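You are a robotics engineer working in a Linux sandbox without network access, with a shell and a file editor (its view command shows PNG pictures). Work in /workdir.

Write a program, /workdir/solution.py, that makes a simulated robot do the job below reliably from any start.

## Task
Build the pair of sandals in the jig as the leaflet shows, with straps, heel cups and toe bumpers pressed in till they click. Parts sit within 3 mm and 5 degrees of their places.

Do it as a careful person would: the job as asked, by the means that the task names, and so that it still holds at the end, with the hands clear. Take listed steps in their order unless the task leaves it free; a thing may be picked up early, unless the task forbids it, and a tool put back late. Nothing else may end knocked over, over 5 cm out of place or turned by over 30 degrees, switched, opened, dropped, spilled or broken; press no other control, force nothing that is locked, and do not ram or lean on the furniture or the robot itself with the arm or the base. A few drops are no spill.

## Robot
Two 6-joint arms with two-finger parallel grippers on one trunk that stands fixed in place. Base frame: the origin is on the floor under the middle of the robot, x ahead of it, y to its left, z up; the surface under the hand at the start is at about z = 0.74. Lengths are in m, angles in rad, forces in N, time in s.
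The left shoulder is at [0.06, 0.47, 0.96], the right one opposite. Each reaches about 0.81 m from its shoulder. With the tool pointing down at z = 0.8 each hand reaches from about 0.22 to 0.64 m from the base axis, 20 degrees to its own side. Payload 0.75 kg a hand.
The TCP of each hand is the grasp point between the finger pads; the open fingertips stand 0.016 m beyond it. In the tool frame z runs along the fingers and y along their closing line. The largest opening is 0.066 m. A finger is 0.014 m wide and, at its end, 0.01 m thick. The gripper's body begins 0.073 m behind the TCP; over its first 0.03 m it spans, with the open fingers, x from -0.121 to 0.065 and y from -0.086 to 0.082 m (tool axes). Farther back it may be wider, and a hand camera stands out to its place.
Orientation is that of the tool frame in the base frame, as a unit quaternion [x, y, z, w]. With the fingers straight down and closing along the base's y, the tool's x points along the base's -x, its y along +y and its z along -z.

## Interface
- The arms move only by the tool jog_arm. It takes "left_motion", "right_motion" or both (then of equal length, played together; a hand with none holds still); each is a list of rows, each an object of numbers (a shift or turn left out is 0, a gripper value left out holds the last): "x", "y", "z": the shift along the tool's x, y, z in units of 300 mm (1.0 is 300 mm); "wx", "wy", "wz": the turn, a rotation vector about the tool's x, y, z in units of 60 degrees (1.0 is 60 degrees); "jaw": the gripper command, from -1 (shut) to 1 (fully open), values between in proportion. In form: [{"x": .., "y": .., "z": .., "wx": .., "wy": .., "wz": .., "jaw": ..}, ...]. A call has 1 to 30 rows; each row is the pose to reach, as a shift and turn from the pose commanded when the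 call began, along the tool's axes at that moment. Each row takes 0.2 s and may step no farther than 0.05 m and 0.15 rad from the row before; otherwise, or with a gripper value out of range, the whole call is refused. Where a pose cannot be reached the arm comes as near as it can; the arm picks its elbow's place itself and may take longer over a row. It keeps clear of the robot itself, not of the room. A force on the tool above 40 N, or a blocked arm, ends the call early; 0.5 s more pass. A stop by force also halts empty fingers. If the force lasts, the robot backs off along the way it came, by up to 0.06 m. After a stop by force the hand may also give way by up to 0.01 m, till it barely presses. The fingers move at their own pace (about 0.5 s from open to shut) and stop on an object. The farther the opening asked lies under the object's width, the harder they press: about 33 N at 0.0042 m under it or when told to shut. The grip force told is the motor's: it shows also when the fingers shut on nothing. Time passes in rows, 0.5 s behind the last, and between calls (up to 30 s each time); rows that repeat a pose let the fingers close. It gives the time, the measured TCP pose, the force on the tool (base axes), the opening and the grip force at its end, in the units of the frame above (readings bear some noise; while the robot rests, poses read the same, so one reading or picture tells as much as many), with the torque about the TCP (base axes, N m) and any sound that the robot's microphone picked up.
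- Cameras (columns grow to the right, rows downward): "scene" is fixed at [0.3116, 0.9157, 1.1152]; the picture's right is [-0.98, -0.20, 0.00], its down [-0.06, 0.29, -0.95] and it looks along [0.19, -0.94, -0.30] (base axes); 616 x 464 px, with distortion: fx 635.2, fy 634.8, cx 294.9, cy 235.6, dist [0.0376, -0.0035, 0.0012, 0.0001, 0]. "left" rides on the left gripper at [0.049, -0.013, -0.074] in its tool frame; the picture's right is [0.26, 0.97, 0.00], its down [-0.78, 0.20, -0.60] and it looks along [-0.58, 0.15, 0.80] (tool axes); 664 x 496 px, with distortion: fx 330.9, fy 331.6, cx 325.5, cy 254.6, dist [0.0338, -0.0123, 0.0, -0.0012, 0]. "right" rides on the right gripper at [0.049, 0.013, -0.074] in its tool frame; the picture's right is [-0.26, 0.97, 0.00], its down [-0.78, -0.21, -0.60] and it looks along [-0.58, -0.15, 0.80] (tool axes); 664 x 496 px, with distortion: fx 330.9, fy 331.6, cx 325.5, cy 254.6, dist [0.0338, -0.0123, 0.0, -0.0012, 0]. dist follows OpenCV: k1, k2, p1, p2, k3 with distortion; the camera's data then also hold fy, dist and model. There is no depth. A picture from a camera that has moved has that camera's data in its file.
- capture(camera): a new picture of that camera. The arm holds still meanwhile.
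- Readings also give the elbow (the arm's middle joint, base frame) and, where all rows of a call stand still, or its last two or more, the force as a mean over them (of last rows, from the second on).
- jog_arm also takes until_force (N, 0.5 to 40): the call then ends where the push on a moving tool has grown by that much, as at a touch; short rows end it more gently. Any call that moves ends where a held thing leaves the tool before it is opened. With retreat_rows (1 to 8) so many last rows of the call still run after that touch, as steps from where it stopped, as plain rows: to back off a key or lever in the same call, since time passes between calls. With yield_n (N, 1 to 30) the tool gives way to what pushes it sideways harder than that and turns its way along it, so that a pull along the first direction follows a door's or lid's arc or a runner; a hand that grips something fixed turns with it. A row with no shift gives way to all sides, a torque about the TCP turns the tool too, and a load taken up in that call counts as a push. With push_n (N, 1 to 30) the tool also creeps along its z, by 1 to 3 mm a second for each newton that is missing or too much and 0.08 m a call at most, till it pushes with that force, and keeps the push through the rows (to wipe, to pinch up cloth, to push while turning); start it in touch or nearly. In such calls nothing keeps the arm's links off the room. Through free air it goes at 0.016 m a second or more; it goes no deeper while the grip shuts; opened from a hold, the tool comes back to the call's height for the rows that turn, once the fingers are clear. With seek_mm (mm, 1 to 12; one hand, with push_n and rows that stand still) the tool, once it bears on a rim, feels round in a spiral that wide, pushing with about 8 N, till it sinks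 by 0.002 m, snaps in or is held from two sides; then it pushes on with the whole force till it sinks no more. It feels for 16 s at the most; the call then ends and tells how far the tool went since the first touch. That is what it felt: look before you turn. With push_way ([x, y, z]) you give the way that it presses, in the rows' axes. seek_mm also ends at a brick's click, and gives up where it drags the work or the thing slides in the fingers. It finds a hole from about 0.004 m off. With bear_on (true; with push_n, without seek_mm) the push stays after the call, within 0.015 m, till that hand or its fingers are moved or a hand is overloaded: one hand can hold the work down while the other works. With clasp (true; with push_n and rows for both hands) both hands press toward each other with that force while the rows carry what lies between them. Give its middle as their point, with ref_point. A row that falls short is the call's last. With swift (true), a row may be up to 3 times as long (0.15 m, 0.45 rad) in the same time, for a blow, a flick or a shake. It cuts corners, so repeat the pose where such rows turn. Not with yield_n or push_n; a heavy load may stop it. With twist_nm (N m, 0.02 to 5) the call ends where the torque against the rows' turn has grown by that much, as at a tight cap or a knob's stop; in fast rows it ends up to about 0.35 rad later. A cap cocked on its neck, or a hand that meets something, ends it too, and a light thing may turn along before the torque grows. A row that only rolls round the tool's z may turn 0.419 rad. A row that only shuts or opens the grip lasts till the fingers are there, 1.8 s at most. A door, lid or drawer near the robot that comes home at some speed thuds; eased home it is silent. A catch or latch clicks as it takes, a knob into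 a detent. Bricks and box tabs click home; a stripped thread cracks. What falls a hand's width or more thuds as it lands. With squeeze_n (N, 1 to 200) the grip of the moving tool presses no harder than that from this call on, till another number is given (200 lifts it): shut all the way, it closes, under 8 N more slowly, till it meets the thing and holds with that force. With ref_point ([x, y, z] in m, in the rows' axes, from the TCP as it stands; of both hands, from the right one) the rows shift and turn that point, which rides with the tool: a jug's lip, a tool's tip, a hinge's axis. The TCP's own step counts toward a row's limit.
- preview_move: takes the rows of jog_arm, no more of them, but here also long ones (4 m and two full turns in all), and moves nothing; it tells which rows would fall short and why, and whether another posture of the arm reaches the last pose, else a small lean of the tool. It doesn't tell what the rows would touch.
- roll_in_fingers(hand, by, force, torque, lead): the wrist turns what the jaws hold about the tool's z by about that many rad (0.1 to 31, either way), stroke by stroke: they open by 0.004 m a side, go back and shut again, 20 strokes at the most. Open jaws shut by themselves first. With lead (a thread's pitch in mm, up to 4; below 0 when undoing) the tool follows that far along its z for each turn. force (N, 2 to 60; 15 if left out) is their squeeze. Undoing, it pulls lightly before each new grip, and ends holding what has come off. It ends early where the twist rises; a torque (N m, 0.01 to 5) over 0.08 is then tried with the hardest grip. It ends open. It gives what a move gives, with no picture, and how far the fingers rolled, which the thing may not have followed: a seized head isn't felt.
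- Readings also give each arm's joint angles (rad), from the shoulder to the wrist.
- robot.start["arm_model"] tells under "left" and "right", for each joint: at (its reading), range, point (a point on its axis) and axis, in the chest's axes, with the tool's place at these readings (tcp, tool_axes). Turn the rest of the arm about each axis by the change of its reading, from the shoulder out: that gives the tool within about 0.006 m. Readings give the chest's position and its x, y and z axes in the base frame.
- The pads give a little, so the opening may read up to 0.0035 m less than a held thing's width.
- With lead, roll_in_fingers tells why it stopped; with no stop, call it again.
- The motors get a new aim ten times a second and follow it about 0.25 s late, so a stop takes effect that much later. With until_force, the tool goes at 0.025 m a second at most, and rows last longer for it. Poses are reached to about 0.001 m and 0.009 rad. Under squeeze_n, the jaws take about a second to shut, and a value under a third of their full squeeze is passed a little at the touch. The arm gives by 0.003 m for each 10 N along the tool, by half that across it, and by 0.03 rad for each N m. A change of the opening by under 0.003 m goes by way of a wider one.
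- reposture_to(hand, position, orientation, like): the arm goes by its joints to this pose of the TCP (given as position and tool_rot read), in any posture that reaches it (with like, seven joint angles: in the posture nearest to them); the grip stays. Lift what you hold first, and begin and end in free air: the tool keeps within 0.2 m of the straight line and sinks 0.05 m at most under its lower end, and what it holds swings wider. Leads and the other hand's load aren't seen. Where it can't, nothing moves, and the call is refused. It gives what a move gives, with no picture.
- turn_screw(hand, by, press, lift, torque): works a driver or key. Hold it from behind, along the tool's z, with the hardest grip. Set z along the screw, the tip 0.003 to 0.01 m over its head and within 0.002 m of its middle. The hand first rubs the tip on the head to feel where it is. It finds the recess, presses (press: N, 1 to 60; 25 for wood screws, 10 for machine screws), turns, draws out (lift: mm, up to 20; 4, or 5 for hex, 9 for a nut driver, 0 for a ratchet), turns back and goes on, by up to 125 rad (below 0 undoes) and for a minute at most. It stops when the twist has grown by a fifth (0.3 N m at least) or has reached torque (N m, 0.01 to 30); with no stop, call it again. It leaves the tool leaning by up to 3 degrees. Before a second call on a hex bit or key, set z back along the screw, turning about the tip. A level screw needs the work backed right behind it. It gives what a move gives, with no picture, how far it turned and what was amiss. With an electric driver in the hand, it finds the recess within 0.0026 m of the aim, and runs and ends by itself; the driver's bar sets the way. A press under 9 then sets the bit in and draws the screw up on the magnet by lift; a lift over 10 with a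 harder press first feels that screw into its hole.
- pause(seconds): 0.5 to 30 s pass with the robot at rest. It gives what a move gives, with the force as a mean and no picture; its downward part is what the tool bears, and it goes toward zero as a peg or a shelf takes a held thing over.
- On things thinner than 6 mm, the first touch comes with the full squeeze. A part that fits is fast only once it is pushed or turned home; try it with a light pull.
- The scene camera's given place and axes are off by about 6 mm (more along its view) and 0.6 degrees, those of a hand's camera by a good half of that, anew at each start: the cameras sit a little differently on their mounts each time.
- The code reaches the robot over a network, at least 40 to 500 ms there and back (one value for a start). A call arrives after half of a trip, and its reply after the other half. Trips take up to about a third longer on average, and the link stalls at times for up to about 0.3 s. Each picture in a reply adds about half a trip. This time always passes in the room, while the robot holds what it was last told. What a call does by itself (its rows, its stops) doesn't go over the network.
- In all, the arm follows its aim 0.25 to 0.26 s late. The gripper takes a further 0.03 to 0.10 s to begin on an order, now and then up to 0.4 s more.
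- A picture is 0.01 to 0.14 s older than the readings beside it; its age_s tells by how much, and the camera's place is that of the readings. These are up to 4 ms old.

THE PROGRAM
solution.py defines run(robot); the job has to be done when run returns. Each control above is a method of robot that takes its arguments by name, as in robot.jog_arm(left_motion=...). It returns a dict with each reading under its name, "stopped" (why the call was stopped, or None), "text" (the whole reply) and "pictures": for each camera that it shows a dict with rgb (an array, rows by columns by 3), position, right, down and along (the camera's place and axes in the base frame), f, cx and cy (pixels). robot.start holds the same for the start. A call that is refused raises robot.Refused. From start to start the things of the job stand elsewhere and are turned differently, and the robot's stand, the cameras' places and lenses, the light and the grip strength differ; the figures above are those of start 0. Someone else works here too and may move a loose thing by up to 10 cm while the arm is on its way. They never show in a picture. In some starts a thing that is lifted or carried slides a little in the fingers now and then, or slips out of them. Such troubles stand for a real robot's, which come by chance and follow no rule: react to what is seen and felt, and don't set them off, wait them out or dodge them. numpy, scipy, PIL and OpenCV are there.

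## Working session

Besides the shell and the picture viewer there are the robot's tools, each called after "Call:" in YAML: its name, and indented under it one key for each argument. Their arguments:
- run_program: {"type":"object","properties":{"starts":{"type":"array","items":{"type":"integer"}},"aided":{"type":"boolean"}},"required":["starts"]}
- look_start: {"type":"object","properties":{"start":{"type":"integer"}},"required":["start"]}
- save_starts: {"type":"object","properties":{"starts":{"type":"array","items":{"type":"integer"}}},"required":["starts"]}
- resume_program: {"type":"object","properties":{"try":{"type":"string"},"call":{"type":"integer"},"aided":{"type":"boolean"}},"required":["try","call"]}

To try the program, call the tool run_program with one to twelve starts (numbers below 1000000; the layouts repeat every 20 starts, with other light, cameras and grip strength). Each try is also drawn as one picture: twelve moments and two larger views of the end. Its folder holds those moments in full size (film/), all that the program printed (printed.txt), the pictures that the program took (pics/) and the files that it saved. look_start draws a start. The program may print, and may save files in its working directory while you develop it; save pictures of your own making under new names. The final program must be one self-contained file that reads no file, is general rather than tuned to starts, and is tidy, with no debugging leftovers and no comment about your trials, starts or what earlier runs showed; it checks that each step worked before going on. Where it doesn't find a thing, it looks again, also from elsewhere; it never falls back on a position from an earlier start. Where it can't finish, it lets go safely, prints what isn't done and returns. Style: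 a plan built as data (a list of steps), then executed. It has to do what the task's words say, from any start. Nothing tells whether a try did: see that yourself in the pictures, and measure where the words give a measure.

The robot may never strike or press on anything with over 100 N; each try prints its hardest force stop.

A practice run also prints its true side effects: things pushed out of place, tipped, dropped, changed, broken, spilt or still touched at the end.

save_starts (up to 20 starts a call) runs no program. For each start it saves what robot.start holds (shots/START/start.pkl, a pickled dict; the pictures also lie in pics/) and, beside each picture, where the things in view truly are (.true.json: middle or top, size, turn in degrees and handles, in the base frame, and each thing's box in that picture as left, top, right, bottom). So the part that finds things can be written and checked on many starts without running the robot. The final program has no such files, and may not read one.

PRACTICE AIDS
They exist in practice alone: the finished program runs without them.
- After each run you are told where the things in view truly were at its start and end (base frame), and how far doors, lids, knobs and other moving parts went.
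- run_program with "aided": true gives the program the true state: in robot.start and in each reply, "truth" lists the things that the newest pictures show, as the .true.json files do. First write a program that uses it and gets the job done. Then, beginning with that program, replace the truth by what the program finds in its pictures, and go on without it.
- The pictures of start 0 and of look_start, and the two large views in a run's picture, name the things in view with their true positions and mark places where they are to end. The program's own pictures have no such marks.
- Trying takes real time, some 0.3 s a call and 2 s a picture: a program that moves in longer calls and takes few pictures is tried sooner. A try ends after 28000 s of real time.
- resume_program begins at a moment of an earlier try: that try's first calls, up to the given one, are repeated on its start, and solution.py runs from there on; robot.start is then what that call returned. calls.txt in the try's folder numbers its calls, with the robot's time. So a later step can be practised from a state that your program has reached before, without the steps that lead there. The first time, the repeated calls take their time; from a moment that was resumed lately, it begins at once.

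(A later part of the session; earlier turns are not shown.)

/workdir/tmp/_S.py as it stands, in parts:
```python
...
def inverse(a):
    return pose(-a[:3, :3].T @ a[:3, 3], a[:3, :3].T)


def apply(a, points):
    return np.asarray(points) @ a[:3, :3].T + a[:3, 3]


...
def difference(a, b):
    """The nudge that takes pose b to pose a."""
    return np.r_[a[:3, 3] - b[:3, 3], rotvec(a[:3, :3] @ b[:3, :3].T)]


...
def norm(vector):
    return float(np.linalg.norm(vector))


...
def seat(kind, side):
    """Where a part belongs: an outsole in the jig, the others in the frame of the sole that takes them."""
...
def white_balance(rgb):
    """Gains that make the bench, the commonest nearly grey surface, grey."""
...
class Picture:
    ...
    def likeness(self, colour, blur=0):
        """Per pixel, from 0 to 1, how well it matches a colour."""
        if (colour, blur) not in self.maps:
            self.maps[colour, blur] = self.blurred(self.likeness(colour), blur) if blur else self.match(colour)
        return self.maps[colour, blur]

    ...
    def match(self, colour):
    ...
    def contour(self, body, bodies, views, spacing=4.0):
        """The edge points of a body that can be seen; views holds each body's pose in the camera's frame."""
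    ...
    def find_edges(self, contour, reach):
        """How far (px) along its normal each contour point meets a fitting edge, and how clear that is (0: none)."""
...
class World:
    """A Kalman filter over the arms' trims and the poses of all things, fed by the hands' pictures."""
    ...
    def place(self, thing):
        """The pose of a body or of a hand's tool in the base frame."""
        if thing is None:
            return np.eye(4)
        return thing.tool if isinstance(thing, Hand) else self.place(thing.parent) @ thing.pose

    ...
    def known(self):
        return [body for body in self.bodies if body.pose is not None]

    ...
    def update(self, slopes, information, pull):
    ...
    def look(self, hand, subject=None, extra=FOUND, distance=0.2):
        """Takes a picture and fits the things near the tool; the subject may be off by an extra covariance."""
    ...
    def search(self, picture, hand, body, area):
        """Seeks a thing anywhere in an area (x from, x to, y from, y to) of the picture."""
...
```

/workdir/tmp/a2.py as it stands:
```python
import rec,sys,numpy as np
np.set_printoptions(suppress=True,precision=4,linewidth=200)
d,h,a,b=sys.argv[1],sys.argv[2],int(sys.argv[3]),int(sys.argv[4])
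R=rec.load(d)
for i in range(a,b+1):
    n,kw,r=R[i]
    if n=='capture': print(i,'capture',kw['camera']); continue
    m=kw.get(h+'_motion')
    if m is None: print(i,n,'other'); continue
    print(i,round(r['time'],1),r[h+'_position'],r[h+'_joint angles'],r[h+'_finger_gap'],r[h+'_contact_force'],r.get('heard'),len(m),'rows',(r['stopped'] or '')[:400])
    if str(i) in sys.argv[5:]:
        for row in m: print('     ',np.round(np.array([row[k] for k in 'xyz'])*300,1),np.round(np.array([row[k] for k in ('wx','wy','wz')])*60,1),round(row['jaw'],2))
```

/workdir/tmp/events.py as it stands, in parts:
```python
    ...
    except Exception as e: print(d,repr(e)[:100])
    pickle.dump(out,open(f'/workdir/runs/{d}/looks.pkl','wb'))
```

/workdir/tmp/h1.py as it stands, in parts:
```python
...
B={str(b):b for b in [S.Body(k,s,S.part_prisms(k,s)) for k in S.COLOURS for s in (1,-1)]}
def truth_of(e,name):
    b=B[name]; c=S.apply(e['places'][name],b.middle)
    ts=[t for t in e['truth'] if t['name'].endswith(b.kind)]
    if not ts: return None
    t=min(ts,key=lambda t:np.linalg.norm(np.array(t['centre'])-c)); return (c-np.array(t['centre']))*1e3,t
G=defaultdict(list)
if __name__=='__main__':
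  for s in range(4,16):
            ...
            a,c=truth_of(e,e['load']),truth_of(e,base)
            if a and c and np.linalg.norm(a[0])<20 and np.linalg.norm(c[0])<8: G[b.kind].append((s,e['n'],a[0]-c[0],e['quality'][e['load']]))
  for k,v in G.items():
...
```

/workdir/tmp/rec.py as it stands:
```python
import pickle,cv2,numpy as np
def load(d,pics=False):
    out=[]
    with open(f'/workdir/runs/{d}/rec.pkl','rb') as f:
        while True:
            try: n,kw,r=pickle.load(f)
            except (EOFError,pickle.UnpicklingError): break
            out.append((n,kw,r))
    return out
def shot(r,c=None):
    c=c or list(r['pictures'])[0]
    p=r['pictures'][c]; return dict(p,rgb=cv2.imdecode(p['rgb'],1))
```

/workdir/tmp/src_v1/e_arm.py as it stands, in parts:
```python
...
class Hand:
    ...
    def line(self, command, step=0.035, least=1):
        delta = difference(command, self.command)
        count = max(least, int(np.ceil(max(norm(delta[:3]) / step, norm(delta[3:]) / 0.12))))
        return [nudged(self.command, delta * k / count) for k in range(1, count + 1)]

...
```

```bash
cd /workdir/tmp && export OMP_NUM_THREADS=1 && sed -i 's/np.linalg.norm(a\[0\])<20 and np.linalg.norm(c\[0\])<8/np.linalg.norm(a[0]-c[0])<25 and np.linalg.norm(c[0])<40/' h1.py && python h1.py | cut -c1-330 | sed 's/array//g'; python - <<'EOF'
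import pickle,numpy as np,sys
sys.path.insert(0,'.')
from h1 import *
for s in range(4,16):
    L=pickle.load(open(f'/workdir/runs/018_start{s}/looks.pkl','rb'))
    o=[]
    for name in ('left outsole','right outsole'):
        v=[truth_of(e,name) for e in L[10:] if name in e['seen']]
        v=np.array([x[0] for x in v if x and np.linalg.norm(x[0])<60]); o+=[v[len(v)//4],v[-1]]
    print(s,*o)
EOF
```

```text
heel cushion 45 median [ 0.4  0.8 -0. ] sd [0.6 1.  0.9] q 0.77 worst [(12, 176, ([-2. , -1.5, -3.4])), (7, 232, ([-1.6, -0.1, -3.6])), (7, 237, ([-1.7, -0.3, -3. ])), (6, 128, ([ 0.3, -2.5,  0.3]))]
ball cushion 68 median [ 0.1 -0.2  0.3] sd [0.5 0.7 0.6] q 0.93 worst [(7, 253, ([-1. , -1.4, -3.9])), (12, 191, ([-0.9,  0.2, -2.7]))]
footbed 55 median [ 0.   0.2 -0.4] sd [0.6 0.5 0.8] q 0.91 worst [(7, 272, ([-1.7, -1.2, -4.1])), (12, 209, ([-1.8, -0.7, -2.5])), (12, 212, ([-1.9,  0.1, -2.4]))]
heel cup 22 median [-0.7  1.   0.7] sd [0.5 1.6 0.3] q 0.90 worst [(6, 266, ([-0. , -3.8,  0.1])), (11, 280, ([-0.7,  2.7, -0.2])), (15, 291, ([-0.4, -2.5, -0.3]))]
shank 46 median [ 0.9  0.5 -0.7] sd [1.6 0.6 1.8] q 0.71 worst [(14, 103, ([ 4.4,  0.8, -5. ])), (5, 101, ([ 4.3,  0.6, -4.8])), (5, 91, ([ 4.6,  0.3, -4.6])), (14, 99, ([ 4.3,  1. , -4.4]))]
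toe bumper 19 median [ 0.5 -1.7  0.9] sd [0.6 1.9 0.7] q 0.80 worst [(5, 371, ([-2. , -6.4, -2.2])), (15, 330, ([ 0.4,  2.7, -0.6]))]
toe strap 19 median [ 0.3 -0.4  1.2] sd [0.4 1.1 0.3] q 0.73 worst [(15, 359, ([-0.3,  2.3,  0.3]))]
middle strap 19 median [ 0.5 -0.1  1. ] sd [0.4 0.6 0.3] q 0.70 worst []
instep strap 12 median [0.2 0.6 1. ] sd [0.4 0.5 0.3] q 0.75 worst []
4 [-5.3  7.   0.2] [-5.7  7.   0.5] [-2.1  5.2 -0.1] [-6.   6.3  0.4]
5 [-0.7 -9.3 -0. ] [  0.1 -10.3  -0. ] [-3.5 -8.9  0. ] [-2.5 -9.3 -0. ]
6 [-0.6 14.1  0.1] [-0.8 14.1  0.2] [ 4.5 14.7 -0. ] [ 4.2 14.   0.2]
7 [-10.7  -9.8  -0.3] [ -9.7 -10.7  -0.2] [-11.3  -8.8   0.2] [-12.5  -9.    0.3]
8 [-4.8 -2.6 -0.2] [-5.2 -3.7 -0.1] [-5.9 -2.9 -0. ] [-7.1 -3.2 -0.2]
9 [-5.5 -5.4 -0.2] [-5.7 -5.6 -0.2] [-9.  -5.6 -0.1] [-8.1 -4.6 -0.2]
10 [ 1.9 -5.4 -0.1] [ 1.6 -6.   0.1] [ 1.  -6.3  0. ] [ 0.8 -6.3  0.1]
11 [ -9.4 -20.2  -0.3] [ -9.2 -19.4  -0. ] [-14.6 -20.1  -0.2] [-14.1 -19.8  -0.2]
12 [14.6  9.   0.4] [14.8  8.6  0.3] [16.4  9.5  0.2] [15.7  9.1  0.2]
13 [-3.9  2.6 -0.3] [-3.9  2.6 -0.2] [-3.4  2.9 -0.5] [-4.2  2.6 -0.3]
14 [ -4.6 -10.4  -0.1] [ -4.5 -11.3  -0.2] [ -7.6 -11.2  -0.3] [ -7.4 -11.1  -0.2]
15 [-4.8  2.9 -0.2] [-4.6  2.8  0.1] [-2.7  2.8  0.1] [-2.4  3.   0.1]
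```

```bash
cd /workdir/tmp && export OMP_NUM_THREADS=1 && python - <<'EOF'
import pickle,numpy as np,sys
sys.path.insert(0,'.')
from h1 import *
for s in range(4,16):
    L=pickle.load(open(f'/workdir/runs/018_start{s}/looks.pkl','rb'))
    o=[]
    for e in L:
        if e['load']:
            p0=e['before']['bodies'][e['load']][1]; p1=S.inverse(e['tool'])@e['places'][e['load']]
            b=B[e['load']]
            c=S.apply(S.inverse(p0),S.PAD)
            d=np.r_[(S.apply(p1,c)-S.apply(p0,c))*1e3,S.difference(p1,p0)[3:]/S.DEG]
            if np.linalg.norm(d[:3])>1.8 or np.linalg.norm(d[3:])>3:
                t=truth_of(e,e['load'])
                o.append(f"   {e['n']} {e['load']} {d} q{e['quality'][e['load']] or 0:.2f} tilt {t and t[1]['tilt']}")
    if s not in (4,5): print(s); print('\n'.join(o[:9]))
EOF
```

```text
6
   438 right toe strap [-0.2 -0.1  0.6 -0.5  5.2 -0.2] q0.74 tilt 0
   465 right middle strap [ 0.4 -0.4  3.2 -0.5  1.4 -0.1] q0.71 tilt 0
7
   171 left ball cushion [-2.3 -0.1  0.2  0.1 12.1  0.5] q0.84 tilt 1
   177 left ball cushion [  2.4  -0.1  -0.3  -1.3 -11.3  -0.3] q0.92 tilt 12
8

9
   90 left shank [ 1.4  0.1 -1.6 -0.1  0.4  1.2] q0.80 tilt 2
   102 left shank [ 2.1 -0.2 -1.3 -0.7 -3.1  0.7] q0.78 tilt 3
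   104 left shank [-0.8 -0.1 -0.3 -1.   3.2 -0.5] q0.75 tilt 6
   349 left toe strap [-0.2 -0.   0.1  0.1  3.8  0.3] q0.75 tilt 2
   400 left instep strap [-0.3  0.2  0.3  0.3  3.4  0.2] q0.75 tilt 2
10
   392 left instep strap [-0.2 -0.1  0.3  0.1  5.1  0.3] q0.75 tilt 4
11
   27 left outsole [-3.3  0.1  0.9 -0.   1.3  0.5] q0.91 tilt 2
   234 left footbed [-3.2  0.2  0.8 -0.   0.3  0.9] q0.88 tilt 1
   305 right toe bumper [-2.9 -0.4  3.   2.   6.7  4.5] q0.46 tilt 0
   308 right toe bumper [ 3.6  0.2 -3.6  1.4 -3.5  4.3] q0.71 tilt 0
   353 left toe strap [10.   0.1  7.8  1.3  7.5 -0.1] q0.75 tilt 5
   362 left toe strap [ 0.2 -0.2  0.3 -0.8  3.5 -0. ] q0.69 tilt 2
12
   130 left ball cushion [ 1.  -0.   2.2 -0.3 -1.6 -0.8] q0.92 tilt 0
   268 left heel cup [ 0.4  0.1 -1.6  4.2 -1.7  1. ] q0.82 tilt 3
   388 left instep strap [ 4.2  0.2  8.7 -0.2  4.2  0. ] q0.80 tilt 3
   412 right toe strap [ 1.3 -0.1  3.  -0.9  1.6 -0.2] q0.76 tilt 0
13
   150 left ball cushion [-3.1  0.2  1.3  0.3 11.4  0.5] q0.73 tilt 1
   155 left ball cushion [  3.4  -0.3  -0.8  -0.8 -11.8  -0.1] q0.93 tilt 11
   398 left instep strap [-0.3  0.2  0.3  0.3  3.3  0.1] q0.78 tilt 3
   421 right toe strap [-0.2 -0.   0.1 -0.4  3.1 -0.1] q0.72 tilt 0
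14
   91 left shank [ 2.5  0.  -0.8 -0.3 -5.5  1.5] q0.51 tilt 1
   95 left shank [-4.9  0.8  5.  -0.6  2.7 -0.6] q0.62 tilt 5
   310 left footbed [-0.3  0.  -0.9 -0.   5.4  0.1] q0.89 tilt 6
   352 left heel cup [-0.4 -0.5  1.7  3.4 -4.7  2. ] q0.70 tilt 4
   373 right toe bumper [-0.   0.2  0.6  0.2  5.1 -0.1] q0.67 tilt 0
15
   67 right shank [ 1.3 -0.3  1.   1.2 -5.5 -1.5] q0.82 tilt 1
   444 right toe strap [-0.3 -0.   0.2 -0.2  3.2  0.2] q0.70 tilt 0
```

```bash
cd /workdir/runs && grep -n "" 018_start4/log.txt | sed -n '/STEP heel cushion 1/,/STEP heel cushion -1/p' | cut -d: -f2- | cut -c1-100 | grep -v "  try\|!!" | head -40; python - <<'EOF'
import re,numpy as np
from collections import defaultdict
first,last,pl=defaultdict(list),defaultdict(list),defaultdict(list)
for s in range(6,16):
    kind=None
    for l in open(f'/workdir/runs/018_start{s}/log.txt'):
        if 'STEP' in l: kind=l.split('STEP ')[1].rsplit(' ',1)[0]; z=None
        m=re.match(r'\[\d+\] sink (\S+) (\S+) \[(.*?)\]',l)
        if m:
            v=np.array(m[3].split(),float); z=v[2]
            if m[2]=='1.5': first[kind].append(round(z-float(m[1]),1))
        if 'placed' in l: last[kind].append(z); pl[kind].append(np.array(re.search(r'\[([^\]]*)\]',l.split('placed')[1])[1].split(),float))
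for k in first: print(k,'first',np.histogram(first[k],[-9,-1.5,0,1.5,3,4,5,20])[0],'last',np.percentile(last[k],[0,25,50,75,100]).round(1),'placed max',np.abs(pl[k]).max(0))
EOF
```

```text
[159] == STEP heel cushion 1
[159] grasp left heel cushion left 10 tilt 10 skew 0
[163] seen 0.98 [ 0.2 -0.3 -0.  -0.  -0.   0.7]
[164] reach [-0.4  4.4 -1.4] [ 0.5  0.2 -0. ]
[165] reach [-1.9 -0.7 -0.9] [-0.2  0.2  0.5]
[166] reach [-1.2  0.6  0.2] [ 0.4  0.1 -0.2]
[167] gap 0.0206 0.022
[168] held 0.94 [-0.3 -0.1  0.4  0.2 -0.1 -0.4]
[176] hover [-0.3 -0.2 10.3  0.   0.1  0. ] 0.77 3
[177] sink 2.5 1.5 [-0.8  0.6  0.8  0.4  0.  -0.2] []
[178] sink 0 4 [-0.1  1.1 -0.3  0.3  0.  -0. ] []
[180] placed left heel cushion [ 0.2  0.9 -0.7  0.3  0.1 -0. ] 0.84 []
[180] == STEP ball cushion 1
[180] grasp left ball cushion left 20 tilt 19 skew 0
[183] seen 0.98 [-0.8 -1.1  0.  -0.  -0.  10.9]
[183] grasp left ball cushion left 34 tilt 34 skew 0
[185] seen 0.97 [-0.1  0.5  0.   0.  -0.   0.2]
[186] reach [-4.3 -0.9  1.1] [ 0.6  1.2 -0.6]
[187] reach [-1.  -2.4 -0.3] [ 0.1  0.1 -0.5]
[188] reach [ 0.5 -1.7  0.2] [ 0.  -0.3 -0. ]
[189] gap 0.021 0.022
[190] held 0.93 [ 1.6 -0.   0.   0.3 -0.3 -0.3]
[199] hover [-29.  312.3  12.7   0.2   0.7 -19.8] 0.89 6
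[205] hover [-11.2 295.6  -3.6   0.7   1.5 -21.3] 0.98 5
[211] hover [ -6.6 159.1  -8.2 -10.6   6.  -12.5] 0.93 2
[217] hover [ -6.2 158.4  -6.9 -13.7   9.1 -12. ] 0.97 3
[218] sink 2.5 1.5 [ -5.5 158.5  -6.4 -13.6   9.1 -11.4] []
[219] sink 0 4 [ -5.4 157.8  -6.4 -14.4   8.5 -12.2] []
[221] placed left ball cushion [-12.  159.1  -9.   -1.8   2.2 -12.5] 0.87 []
[221] == STEP heel cushion -1
outsole first [5 7 7 2 2 0 0] last [-1.7 -1.2 -0.6 -0.2  2. ] placed max [1.5 0.7 2.9 0.5 2.1 0.3]
shank first [4 9 6 3 4 1 2] last [-2.6 -0.6 -0.4  0.   0.8] placed max [1.9 1.6 2.8 5.8 1.8 1.2]
heel cushion first [ 1 12  4 10  3  2  0] last [-1.8 -0.5 -0.3  0.   5.9] placed max [1.6 0.9 2.2 0.5 0.8 0.3]
ball cushion first [ 3 10  5  2 14  8  2] last [-4.6 -0.6  0.   0.6  7.4] placed max [4.6 1.1 4.8 1.4 1.2 0.5]
footbed first [10  6  3  4  1  1  2] last [-2.7 -1.4 -1.  -0.3  0.5] placed max [1.7 1.6 3.9 0.6 1.9 0.5]
heel cup first [13  4  0  0  0  0  1] last [-0.1  0.8  1.2  1.3  1.6] placed max [1.3 1.1 1.5 0.2 0.3 0.7]
toe bumper first [10  8  1  0  1  0  4] last [-1.7  0.3  0.7  1.1  1.4] placed max [1.9 2.3 2.5 0.4 0.5 0.7]
toe strap first [10  7  2  0  0  2  2] last [-0.3  0.1  0.9  1.3  2. ] placed max [1.  1.7 2.4 1.4 2.2 1.3]
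middle strap first [10  5  4  2  2  0  1] last [-0.7  0.2  0.5  0.8  2.1] placed max [0.9 0.9 2.6 0.7 0.4 0.3]
instep strap first [ 8 11  0  0  1  1  0] last [-0.4  0.3  0.5  0.8  1.1] placed max [0.9 0.6 2.2 0.6 0.6 0.6]
```

```bash
cd /workdir/tmp && python a2.py 018_start4 left 182 199 | cut -c1-150; python - <<'EOF'
import rec
R=rec.load('018_start4')
for i in (184,192): print(R[i][2]['text'][:420])
EOF
cd ../runs; for s in 7 12; do grep -n "" 018_start$s/log.txt | sed -n '/STEP ball cushion -1/,/STEP footbed -1/p' | cut -d: -f2- | cut -c1-80 | grep  "sink\|hover\|placed"; done; grep -h -B3 -A1 "sink 0 8 .* [5-7]\.[0-9] " 018_start{6,7,8,9,10,11,12,13,14,15}/log.txt | cut -c1-90
```

```text
182 424.1 [0.4601, 0.3674, 0.7938] [0.187, 0.372, 0.0, 2.105, 0.386, 0.367, -0.703] 0.0363 [0.6, 0.8, 2.5] None 4 rows 
183 capture left
184 426.9 [0.4553, 0.3705, 0.7914] [0.201, 0.339, 0.0, 2.269, 1.318, 0.096, -1.487] 0.0363 [4.1, -0.5, -2.0] None 7 rows 
185 capture left
186 429.7 [0.4483, 0.3718, 0.7662] [0.209, 0.415, 0.0, 2.316, 2.656, 0.166, -2.789] 0.0363 [0.1, 0.0, 1.7] None 7 rows 
187 431.4 [0.4515, 0.37, 0.7632] [0.209, 0.428, 0.0, 2.314, 2.716, 0.195, -2.847] 0.0363 [-2.3, 1.0, 2.0] None 5 rows 
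188 432.6 [0.4533, 0.3715, 0.7656] [0.209, 0.429, 0.0, 2.314, 2.756, 0.201, -2.88] 0.0363 [-0.8, -0.6, 1.8] None 2 rows 
189 434.1 [0.4534, 0.3713, 0.7655] [0.208, 0.431, 0.0, 2.313, 2.738, 0.201, -2.875] 0.021 [-3.5, 0.2, 1.5] None 3 rows 
190 capture left
191 436.3 [0.4541, 0.3722, 0.7952] [0.208, 0.326, 0.0, 2.318, 2.438, 0.115, -2.567] 0.021 [2.9, -0.7, -2.9] None 4 rows 
192 437.6 [0.4576, 0.3387, 0.7937] [0.314, 0.351, 0.0, 2.269, 2.979, 0.063, -2.986] 0.021 [-2.9, 0.4, 2.0] None 15 rows 
193 capture left
194 439.6 [0.4602, 0.3376, 0.7901] [0.318, 0.37, 0.0, 2.248, 3.075, 0.054, -3.07] 0.021 [-3.3, 2.3, 1.0] None 27 rows 
195 441.0 [0.4629, 0.3361, 0.7908] [0.321, 0.377, 0.0, 2.241, 3.079, 0.052, -3.072] 0.021 [-3.3, 1.8, 1.4] None 27 rows 
196 442.0 [0.4636, 0.3332, 0.7895] [0.323, 0.38, 0.0, 2.232, 3.051, 0.044, -3.054] 0.021 [-2.0, 0.9, 1.7] None 26 rows 
197 443.0 [0.4662, 0.3323, 0.7884] [0.326, 0.387, 0.0, 2.224, 3.042, 0.042, -3.046] 0.021 [-3.4, 1.7, 0.1] None 26 rows 
198 444.1 [0.4663, 0.3309, 0.7876] [0.33, 0.393, 0.0, 2.215, 3.054, 0.033, -3.053] 0.021 [-3.0, 2.3, 0.3] None 26 rows 
199 capture left
time: 426.9
left_position: [0.4553, 0.3705, 0.7914]
left_tool_rot: [0.189, 0.948, -0.048, 0.252]
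left_contact_force: [4.1, -0.5, -2.0]
left_torque: [-0.04, 0.01, -0.02]
left_finger_gap: 0.0363
left_finger_force: 0.0
left_joint angles: [0.201, 0.339, 0.0, 2.269, 1.318, 0.096, -1.487]
left_elbow: [0.2149, 0.4383, 1.2246]
left hand out of reach, approached as far as the arm can: row 4 (row 4: the arm can't take that pos
time: 437.6
left_position: [0.4576, 0.3387, 0.7937]
left_tool_rot: [0.155, 0.945, -0.049, 0.284]
left_contact_force: [-2.9, 0.4, 2.0]
left_torque: [-0.03, -0.06, 0.04]
left_finger_gap: 0.021
left_finger_force: 28.9
left_joint angles: [0.314, 0.351, 0.0, 2.269, 2.979, 0.063, -2.986]
left_elbow: [0.2099, 0.42, 1.2228]
left hand out of reach, approached as far as the arm can: row 2 (row 2: joint 4, 6 at its end (1 is at
[253] hover [-0.6  0.  10.1  0.2 -0.2 -0.2] 0.92 7
[254] sink 2.5 1.5 [ 1.1  1.8  1.6  0.3 -0.4  0.2] []
[255] sink 0 4 [-2.1 -1.8 -4.6 -0.4  0.3  0.1] []
[257] placed right ball cushion [-0.9 -1.1 -4.8 -0.8  0.9 -0.1] 0.98 []
[191] hover [-0.7 -0.2 10.5  0.2 -0.  -0. ] 0.93 7
[192] sink 2.5 1.5 [-1.   1.4  1.3 -0.2  0.1 -0. ] []
[193] sink 0 4 [-1.6  1.3  1.6 -0.1  0.1  0.3] []
[194] sink 0 8 [-2.6 -0.2 -4.1 -0.3  0.6 -0.1] []
[196] placed right ball cushion [-1.9 -0.5 -4.  -0.4  1.  -0.4] 0.98 []
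[145] sink 2.5 1.5 [-0.3 -2.   6.1 -0.2 -0.3  0.1] []
[146] blocked [ 0.3 -1.9  6.6 -0.2 -0.4  0.1]
[147] sink 0 4 [ 1.4 -1.4  6.3 -0.4 -0.4 -0.3] []
[148] sink 0 8 [ 1.2 -0.7  5.9 -0.1 -0.2  0.1] []
[150] placed left heel cushion [ 0.5  0.8 -0.2 -0.3 -0.8  0.1] 0.75 []
--
[226] sink 2.5 1.5 [ 2.9 -3.   7.4  0.1 -0.4 -0.3] []
[227] blocked [ 2.4 -2.9  7.4  0.1 -0.4 -0.3]
[228] sink 0 4 [ 3.7 -0.5  7.4  0.  -0.3 -0.4] []
[229] sink 0 8 [ 4.8 -0.1  7.4  0.3 -0.8 -0.1] []
[231] placed right ball cushion [ 4.6 -0.2  2.5  1.4 -1.2 -0.5] 0.73 []
```

```bash
cd /workdir/tmp && export OMP_NUM_THREADS=1 && python - <<'EOF'
import pickle,numpy as np,sys
sys.path.insert(0,'.')
from h1 import *
for s,a,b in ((7,25,290),(12,25,215)):
    L=pickle.load(open(f'/workdir/runs/018_start{s}/looks.pkl','rb'))
    for e in L:
        n='right outsole'
        if a<=e['n']<=b and e['hand']=='right' and n in e['seen'] and e['caller'] in('fit_in',):
            d,t=truth_of(e,n)
            rel=S.difference(e['places'][n],e['places']['jig']@S.seat('outsole',-1))/np.repeat([S.MM,S.DEG],3)
            print(s,e['n'],e['load'],'est-seat',rel,'true z',t['foot_top_z'],t['tilt'],'q %.2f'%e['quality'][n],'jig q %.2f'%(e['quality']['jig'] or 0))
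EOF
```

```text
7 37 right outsole est-seat [ 0.3 -1.4 19.6 -0.3 -0.3 -0. ] true z [0.765, 0.778] 0 q 0.91 jig q 0.78
7 45 None est-seat [ 1.5  0.3  2.9  0.5 -2.1 -0.1] true z [0.745, 0.764] 2 q 0.94 jig q 0.80
7 72 right shank est-seat [ 1.8  0.3  2.7  0.5 -2.  -0.1] true z [0.745, 0.764] 2 q 0.90 jig q 0.90
12 36 right outsole est-seat [-0.3  0.2 18.   0.   0.  -0.4] true z [0.763, 0.776] 0 q 0.91 jig q 0.93
12 43 None est-seat [ 0.7  0.   2.4  0.4 -1.9  0. ] true z [0.745, 0.763] 2 q 0.93 jig q 0.73
12 53 right shank est-seat [ 0.7  0.1  2.5  0.4 -1.8  0. ] true z [0.745, 0.763] 2 q 0.92 jig q 0.94
```

```bash
cd /workdir/tmp && export OMP_NUM_THREADS=1 && cat > lk.py <<'EOF'
# re-runs recorded looks with the present code
import pickle,sys,numpy as np,cv2
sys.path[:0]=['/workdir','/workdir/tmp']; import build,rec
S=build.load(); np.set_printoptions(suppress=True,precision=1,linewidth=200)
_R={}; _L={}
def R(d):
    if d not in _R: _R.clear(); _R[d]=rec.load(d)
    return _R[d]
def looks(d):
    if d not in _L: _L.clear(); _L[d]={e['n']:e for e in pickle.load(open(f'/workdir/runs/{d}/looks.pkl','rb'))}
    return _L[d]
class Rb:
    def capture(s,camera): return dict(pictures={camera:rec.shot(s.reply,camera)})
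W=[]
def world(d,n):
    e=looks(d)[n]; rb=Rb(); rb.start=R(d)[0][2]; rb.reply=R(d)[n][2]
    if not W: W.append(S.World(rb))
    w=W[0]; w.robot=rb; st=e['before']; w.covariance=st['cov'].copy(); w.random=np.random.default_rng(0)
    T={None:None,**{h.name:h for h in w.hands.values()},**{str(b):b for b in w.bodies}}
    for h in w.hands.values():
        vars(h).update(st['hands'][h.name]); h.trim=h.trim.copy(); h.load=T[h.load]
    for b in w.bodies:
        b.parent,b.pose=T[st['bodies'][str(b)][0]],st['bodies'][str(b)][1]; b.quality=None
    return w,T[e['hand']],T,e
def overlay(w,hand,p,body,zoom=3,half=80,view=None):
    back=S.inverse(hand.camera); views={b:back@w.place(b) for b in w.known()}
    if view is not None: views[body]=view
    c=p.contour(body,list(views),views); off,cl=p.find_edges(c,3)
    mid=np.clip(c.pixel.mean(0),half,p.size-half).astype(int)-half
    crop=lambda im:cv2.resize(im[mid[1]:mid[1]+2*half,mid[0]:mid[0]+2*half],None,fx=zoom,fy=zoom,interpolation=cv2.INTER_CUBIC)
    im=crop(np.uint8(np.clip(p.rgb[...,::-1],0,255)))
    for px,ac,o,k in zip(c.pixel,c.across,off,cl):
        a=(px-mid+.5)*zoom; cv2.circle(im,tuple(a.astype(int).tolist()),1,(0,255,0) if k>.25 and abs(o)<1.3 else (0,0,255),-1)
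        if k>.1: cv2.line(im,tuple(a.astype(int).tolist()),tuple((a+ac*o*zoom).astype(int).tolist()),(0,255,255))
    lk=crop(np.uint8(np.dstack([p.likeness(body.prisms[0].colour)*255*p.clear]*3)))
    return np.vstack([im,lk])
if __name__=='__main__':
    ims=[]
    for a in sys.argv[1:]:
        d,n,name=a.split(':'); w,hand,T,e=world('018_start'+d,int(n))
        p=w.look(hand,T[e['subject']],e['extra']); im=overlay(w,hand,p,T[name],2,90); cv2.putText(im,a+' %.2f'%(T[name].quality or 0),(3,14),0,.45,(0,255,255)); ims.append(im)
    cv2.imwrite('m1.png',np.hstack(ims))
EOF
python lk.py "7:48:right shank" "5:78:left shank" "5:91:left shank" "14:55:right shank"; python - <<'EOF'
import rec,cv2,numpy as np,sys
sys.path.insert(0,'/workdir'); import build; S=build.load()
for d,n,pts in (('018_start4',10,{'shank':(317,253),'rackside':(420,293),'pink':(357,275)}),('018_start10',8,{'shank':(288,213),'pink':(303,253),'pink2':(303,246),'rackside':(400,288)})):
    sh=rec.shot(rec.load(d)[n][2]); p=S.Picture(sh,S.white_balance(sh['rgb']))
    for k,(x,y) in pts.items(): print(d,k,[(int(p.hue[y+j,x]),round(float(p.saturation[y+j,x]),2),int(p.value[y+j,x])) for j in range(-6,7,2)])
EOF
```

```text
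018_start4 shank [(322, 0.02, 43), (284, 0.02, 44), (239, 0.03, 46), (257, 0.02, 47), (238, 0.01, 46), (268, 0.04, 47), (322, 0.03, 46)]
018_start4 rackside [(143, 0.33, 62), (143, 0.32, 66), (144, 0.33, 69), (142, 0.31, 80), (142, 0.28, 105), (137, 0.28, 103), (135, 0.28, 99)]
018_start4 pink [(334, 0.45, 158), (330, 0.37, 215), (332, 0.39, 223), (333, 0.4, 224), (333, 0.4, 224), (334, 0.4, 223), (333, 0.39, 224)]
018_start10 shank [(321, 0.02, 38), (286, 0.02, 38), (227, 0.04, 48), (233, 0.05, 59), (225, 0.06, 57), (241, 0.04, 56), (312, 0.02, 57)]
018_start10 pink [(332, 0.4, 190), (331, 0.37, 233), (332, 0.38, 234), (333, 0.38, 235), (333, 0.38, 235), (333, 0.38, 235), (333, 0.38, 235)]
018_start10 pink2 [(333, 0.35, 116), (332, 0.43, 123), (332, 0.44, 129), (333, 0.44, 154), (331, 0.37, 221), (332, 0.38, 234), (332, 0.38, 234)]
018_start10 rackside [(147, 0.34, 63), (151, 0.38, 65), (151, 0.38, 67), (150, 0.37, 72), (147, 0.35, 83), (143, 0.29, 113), (139, 0.31, 114)]
```

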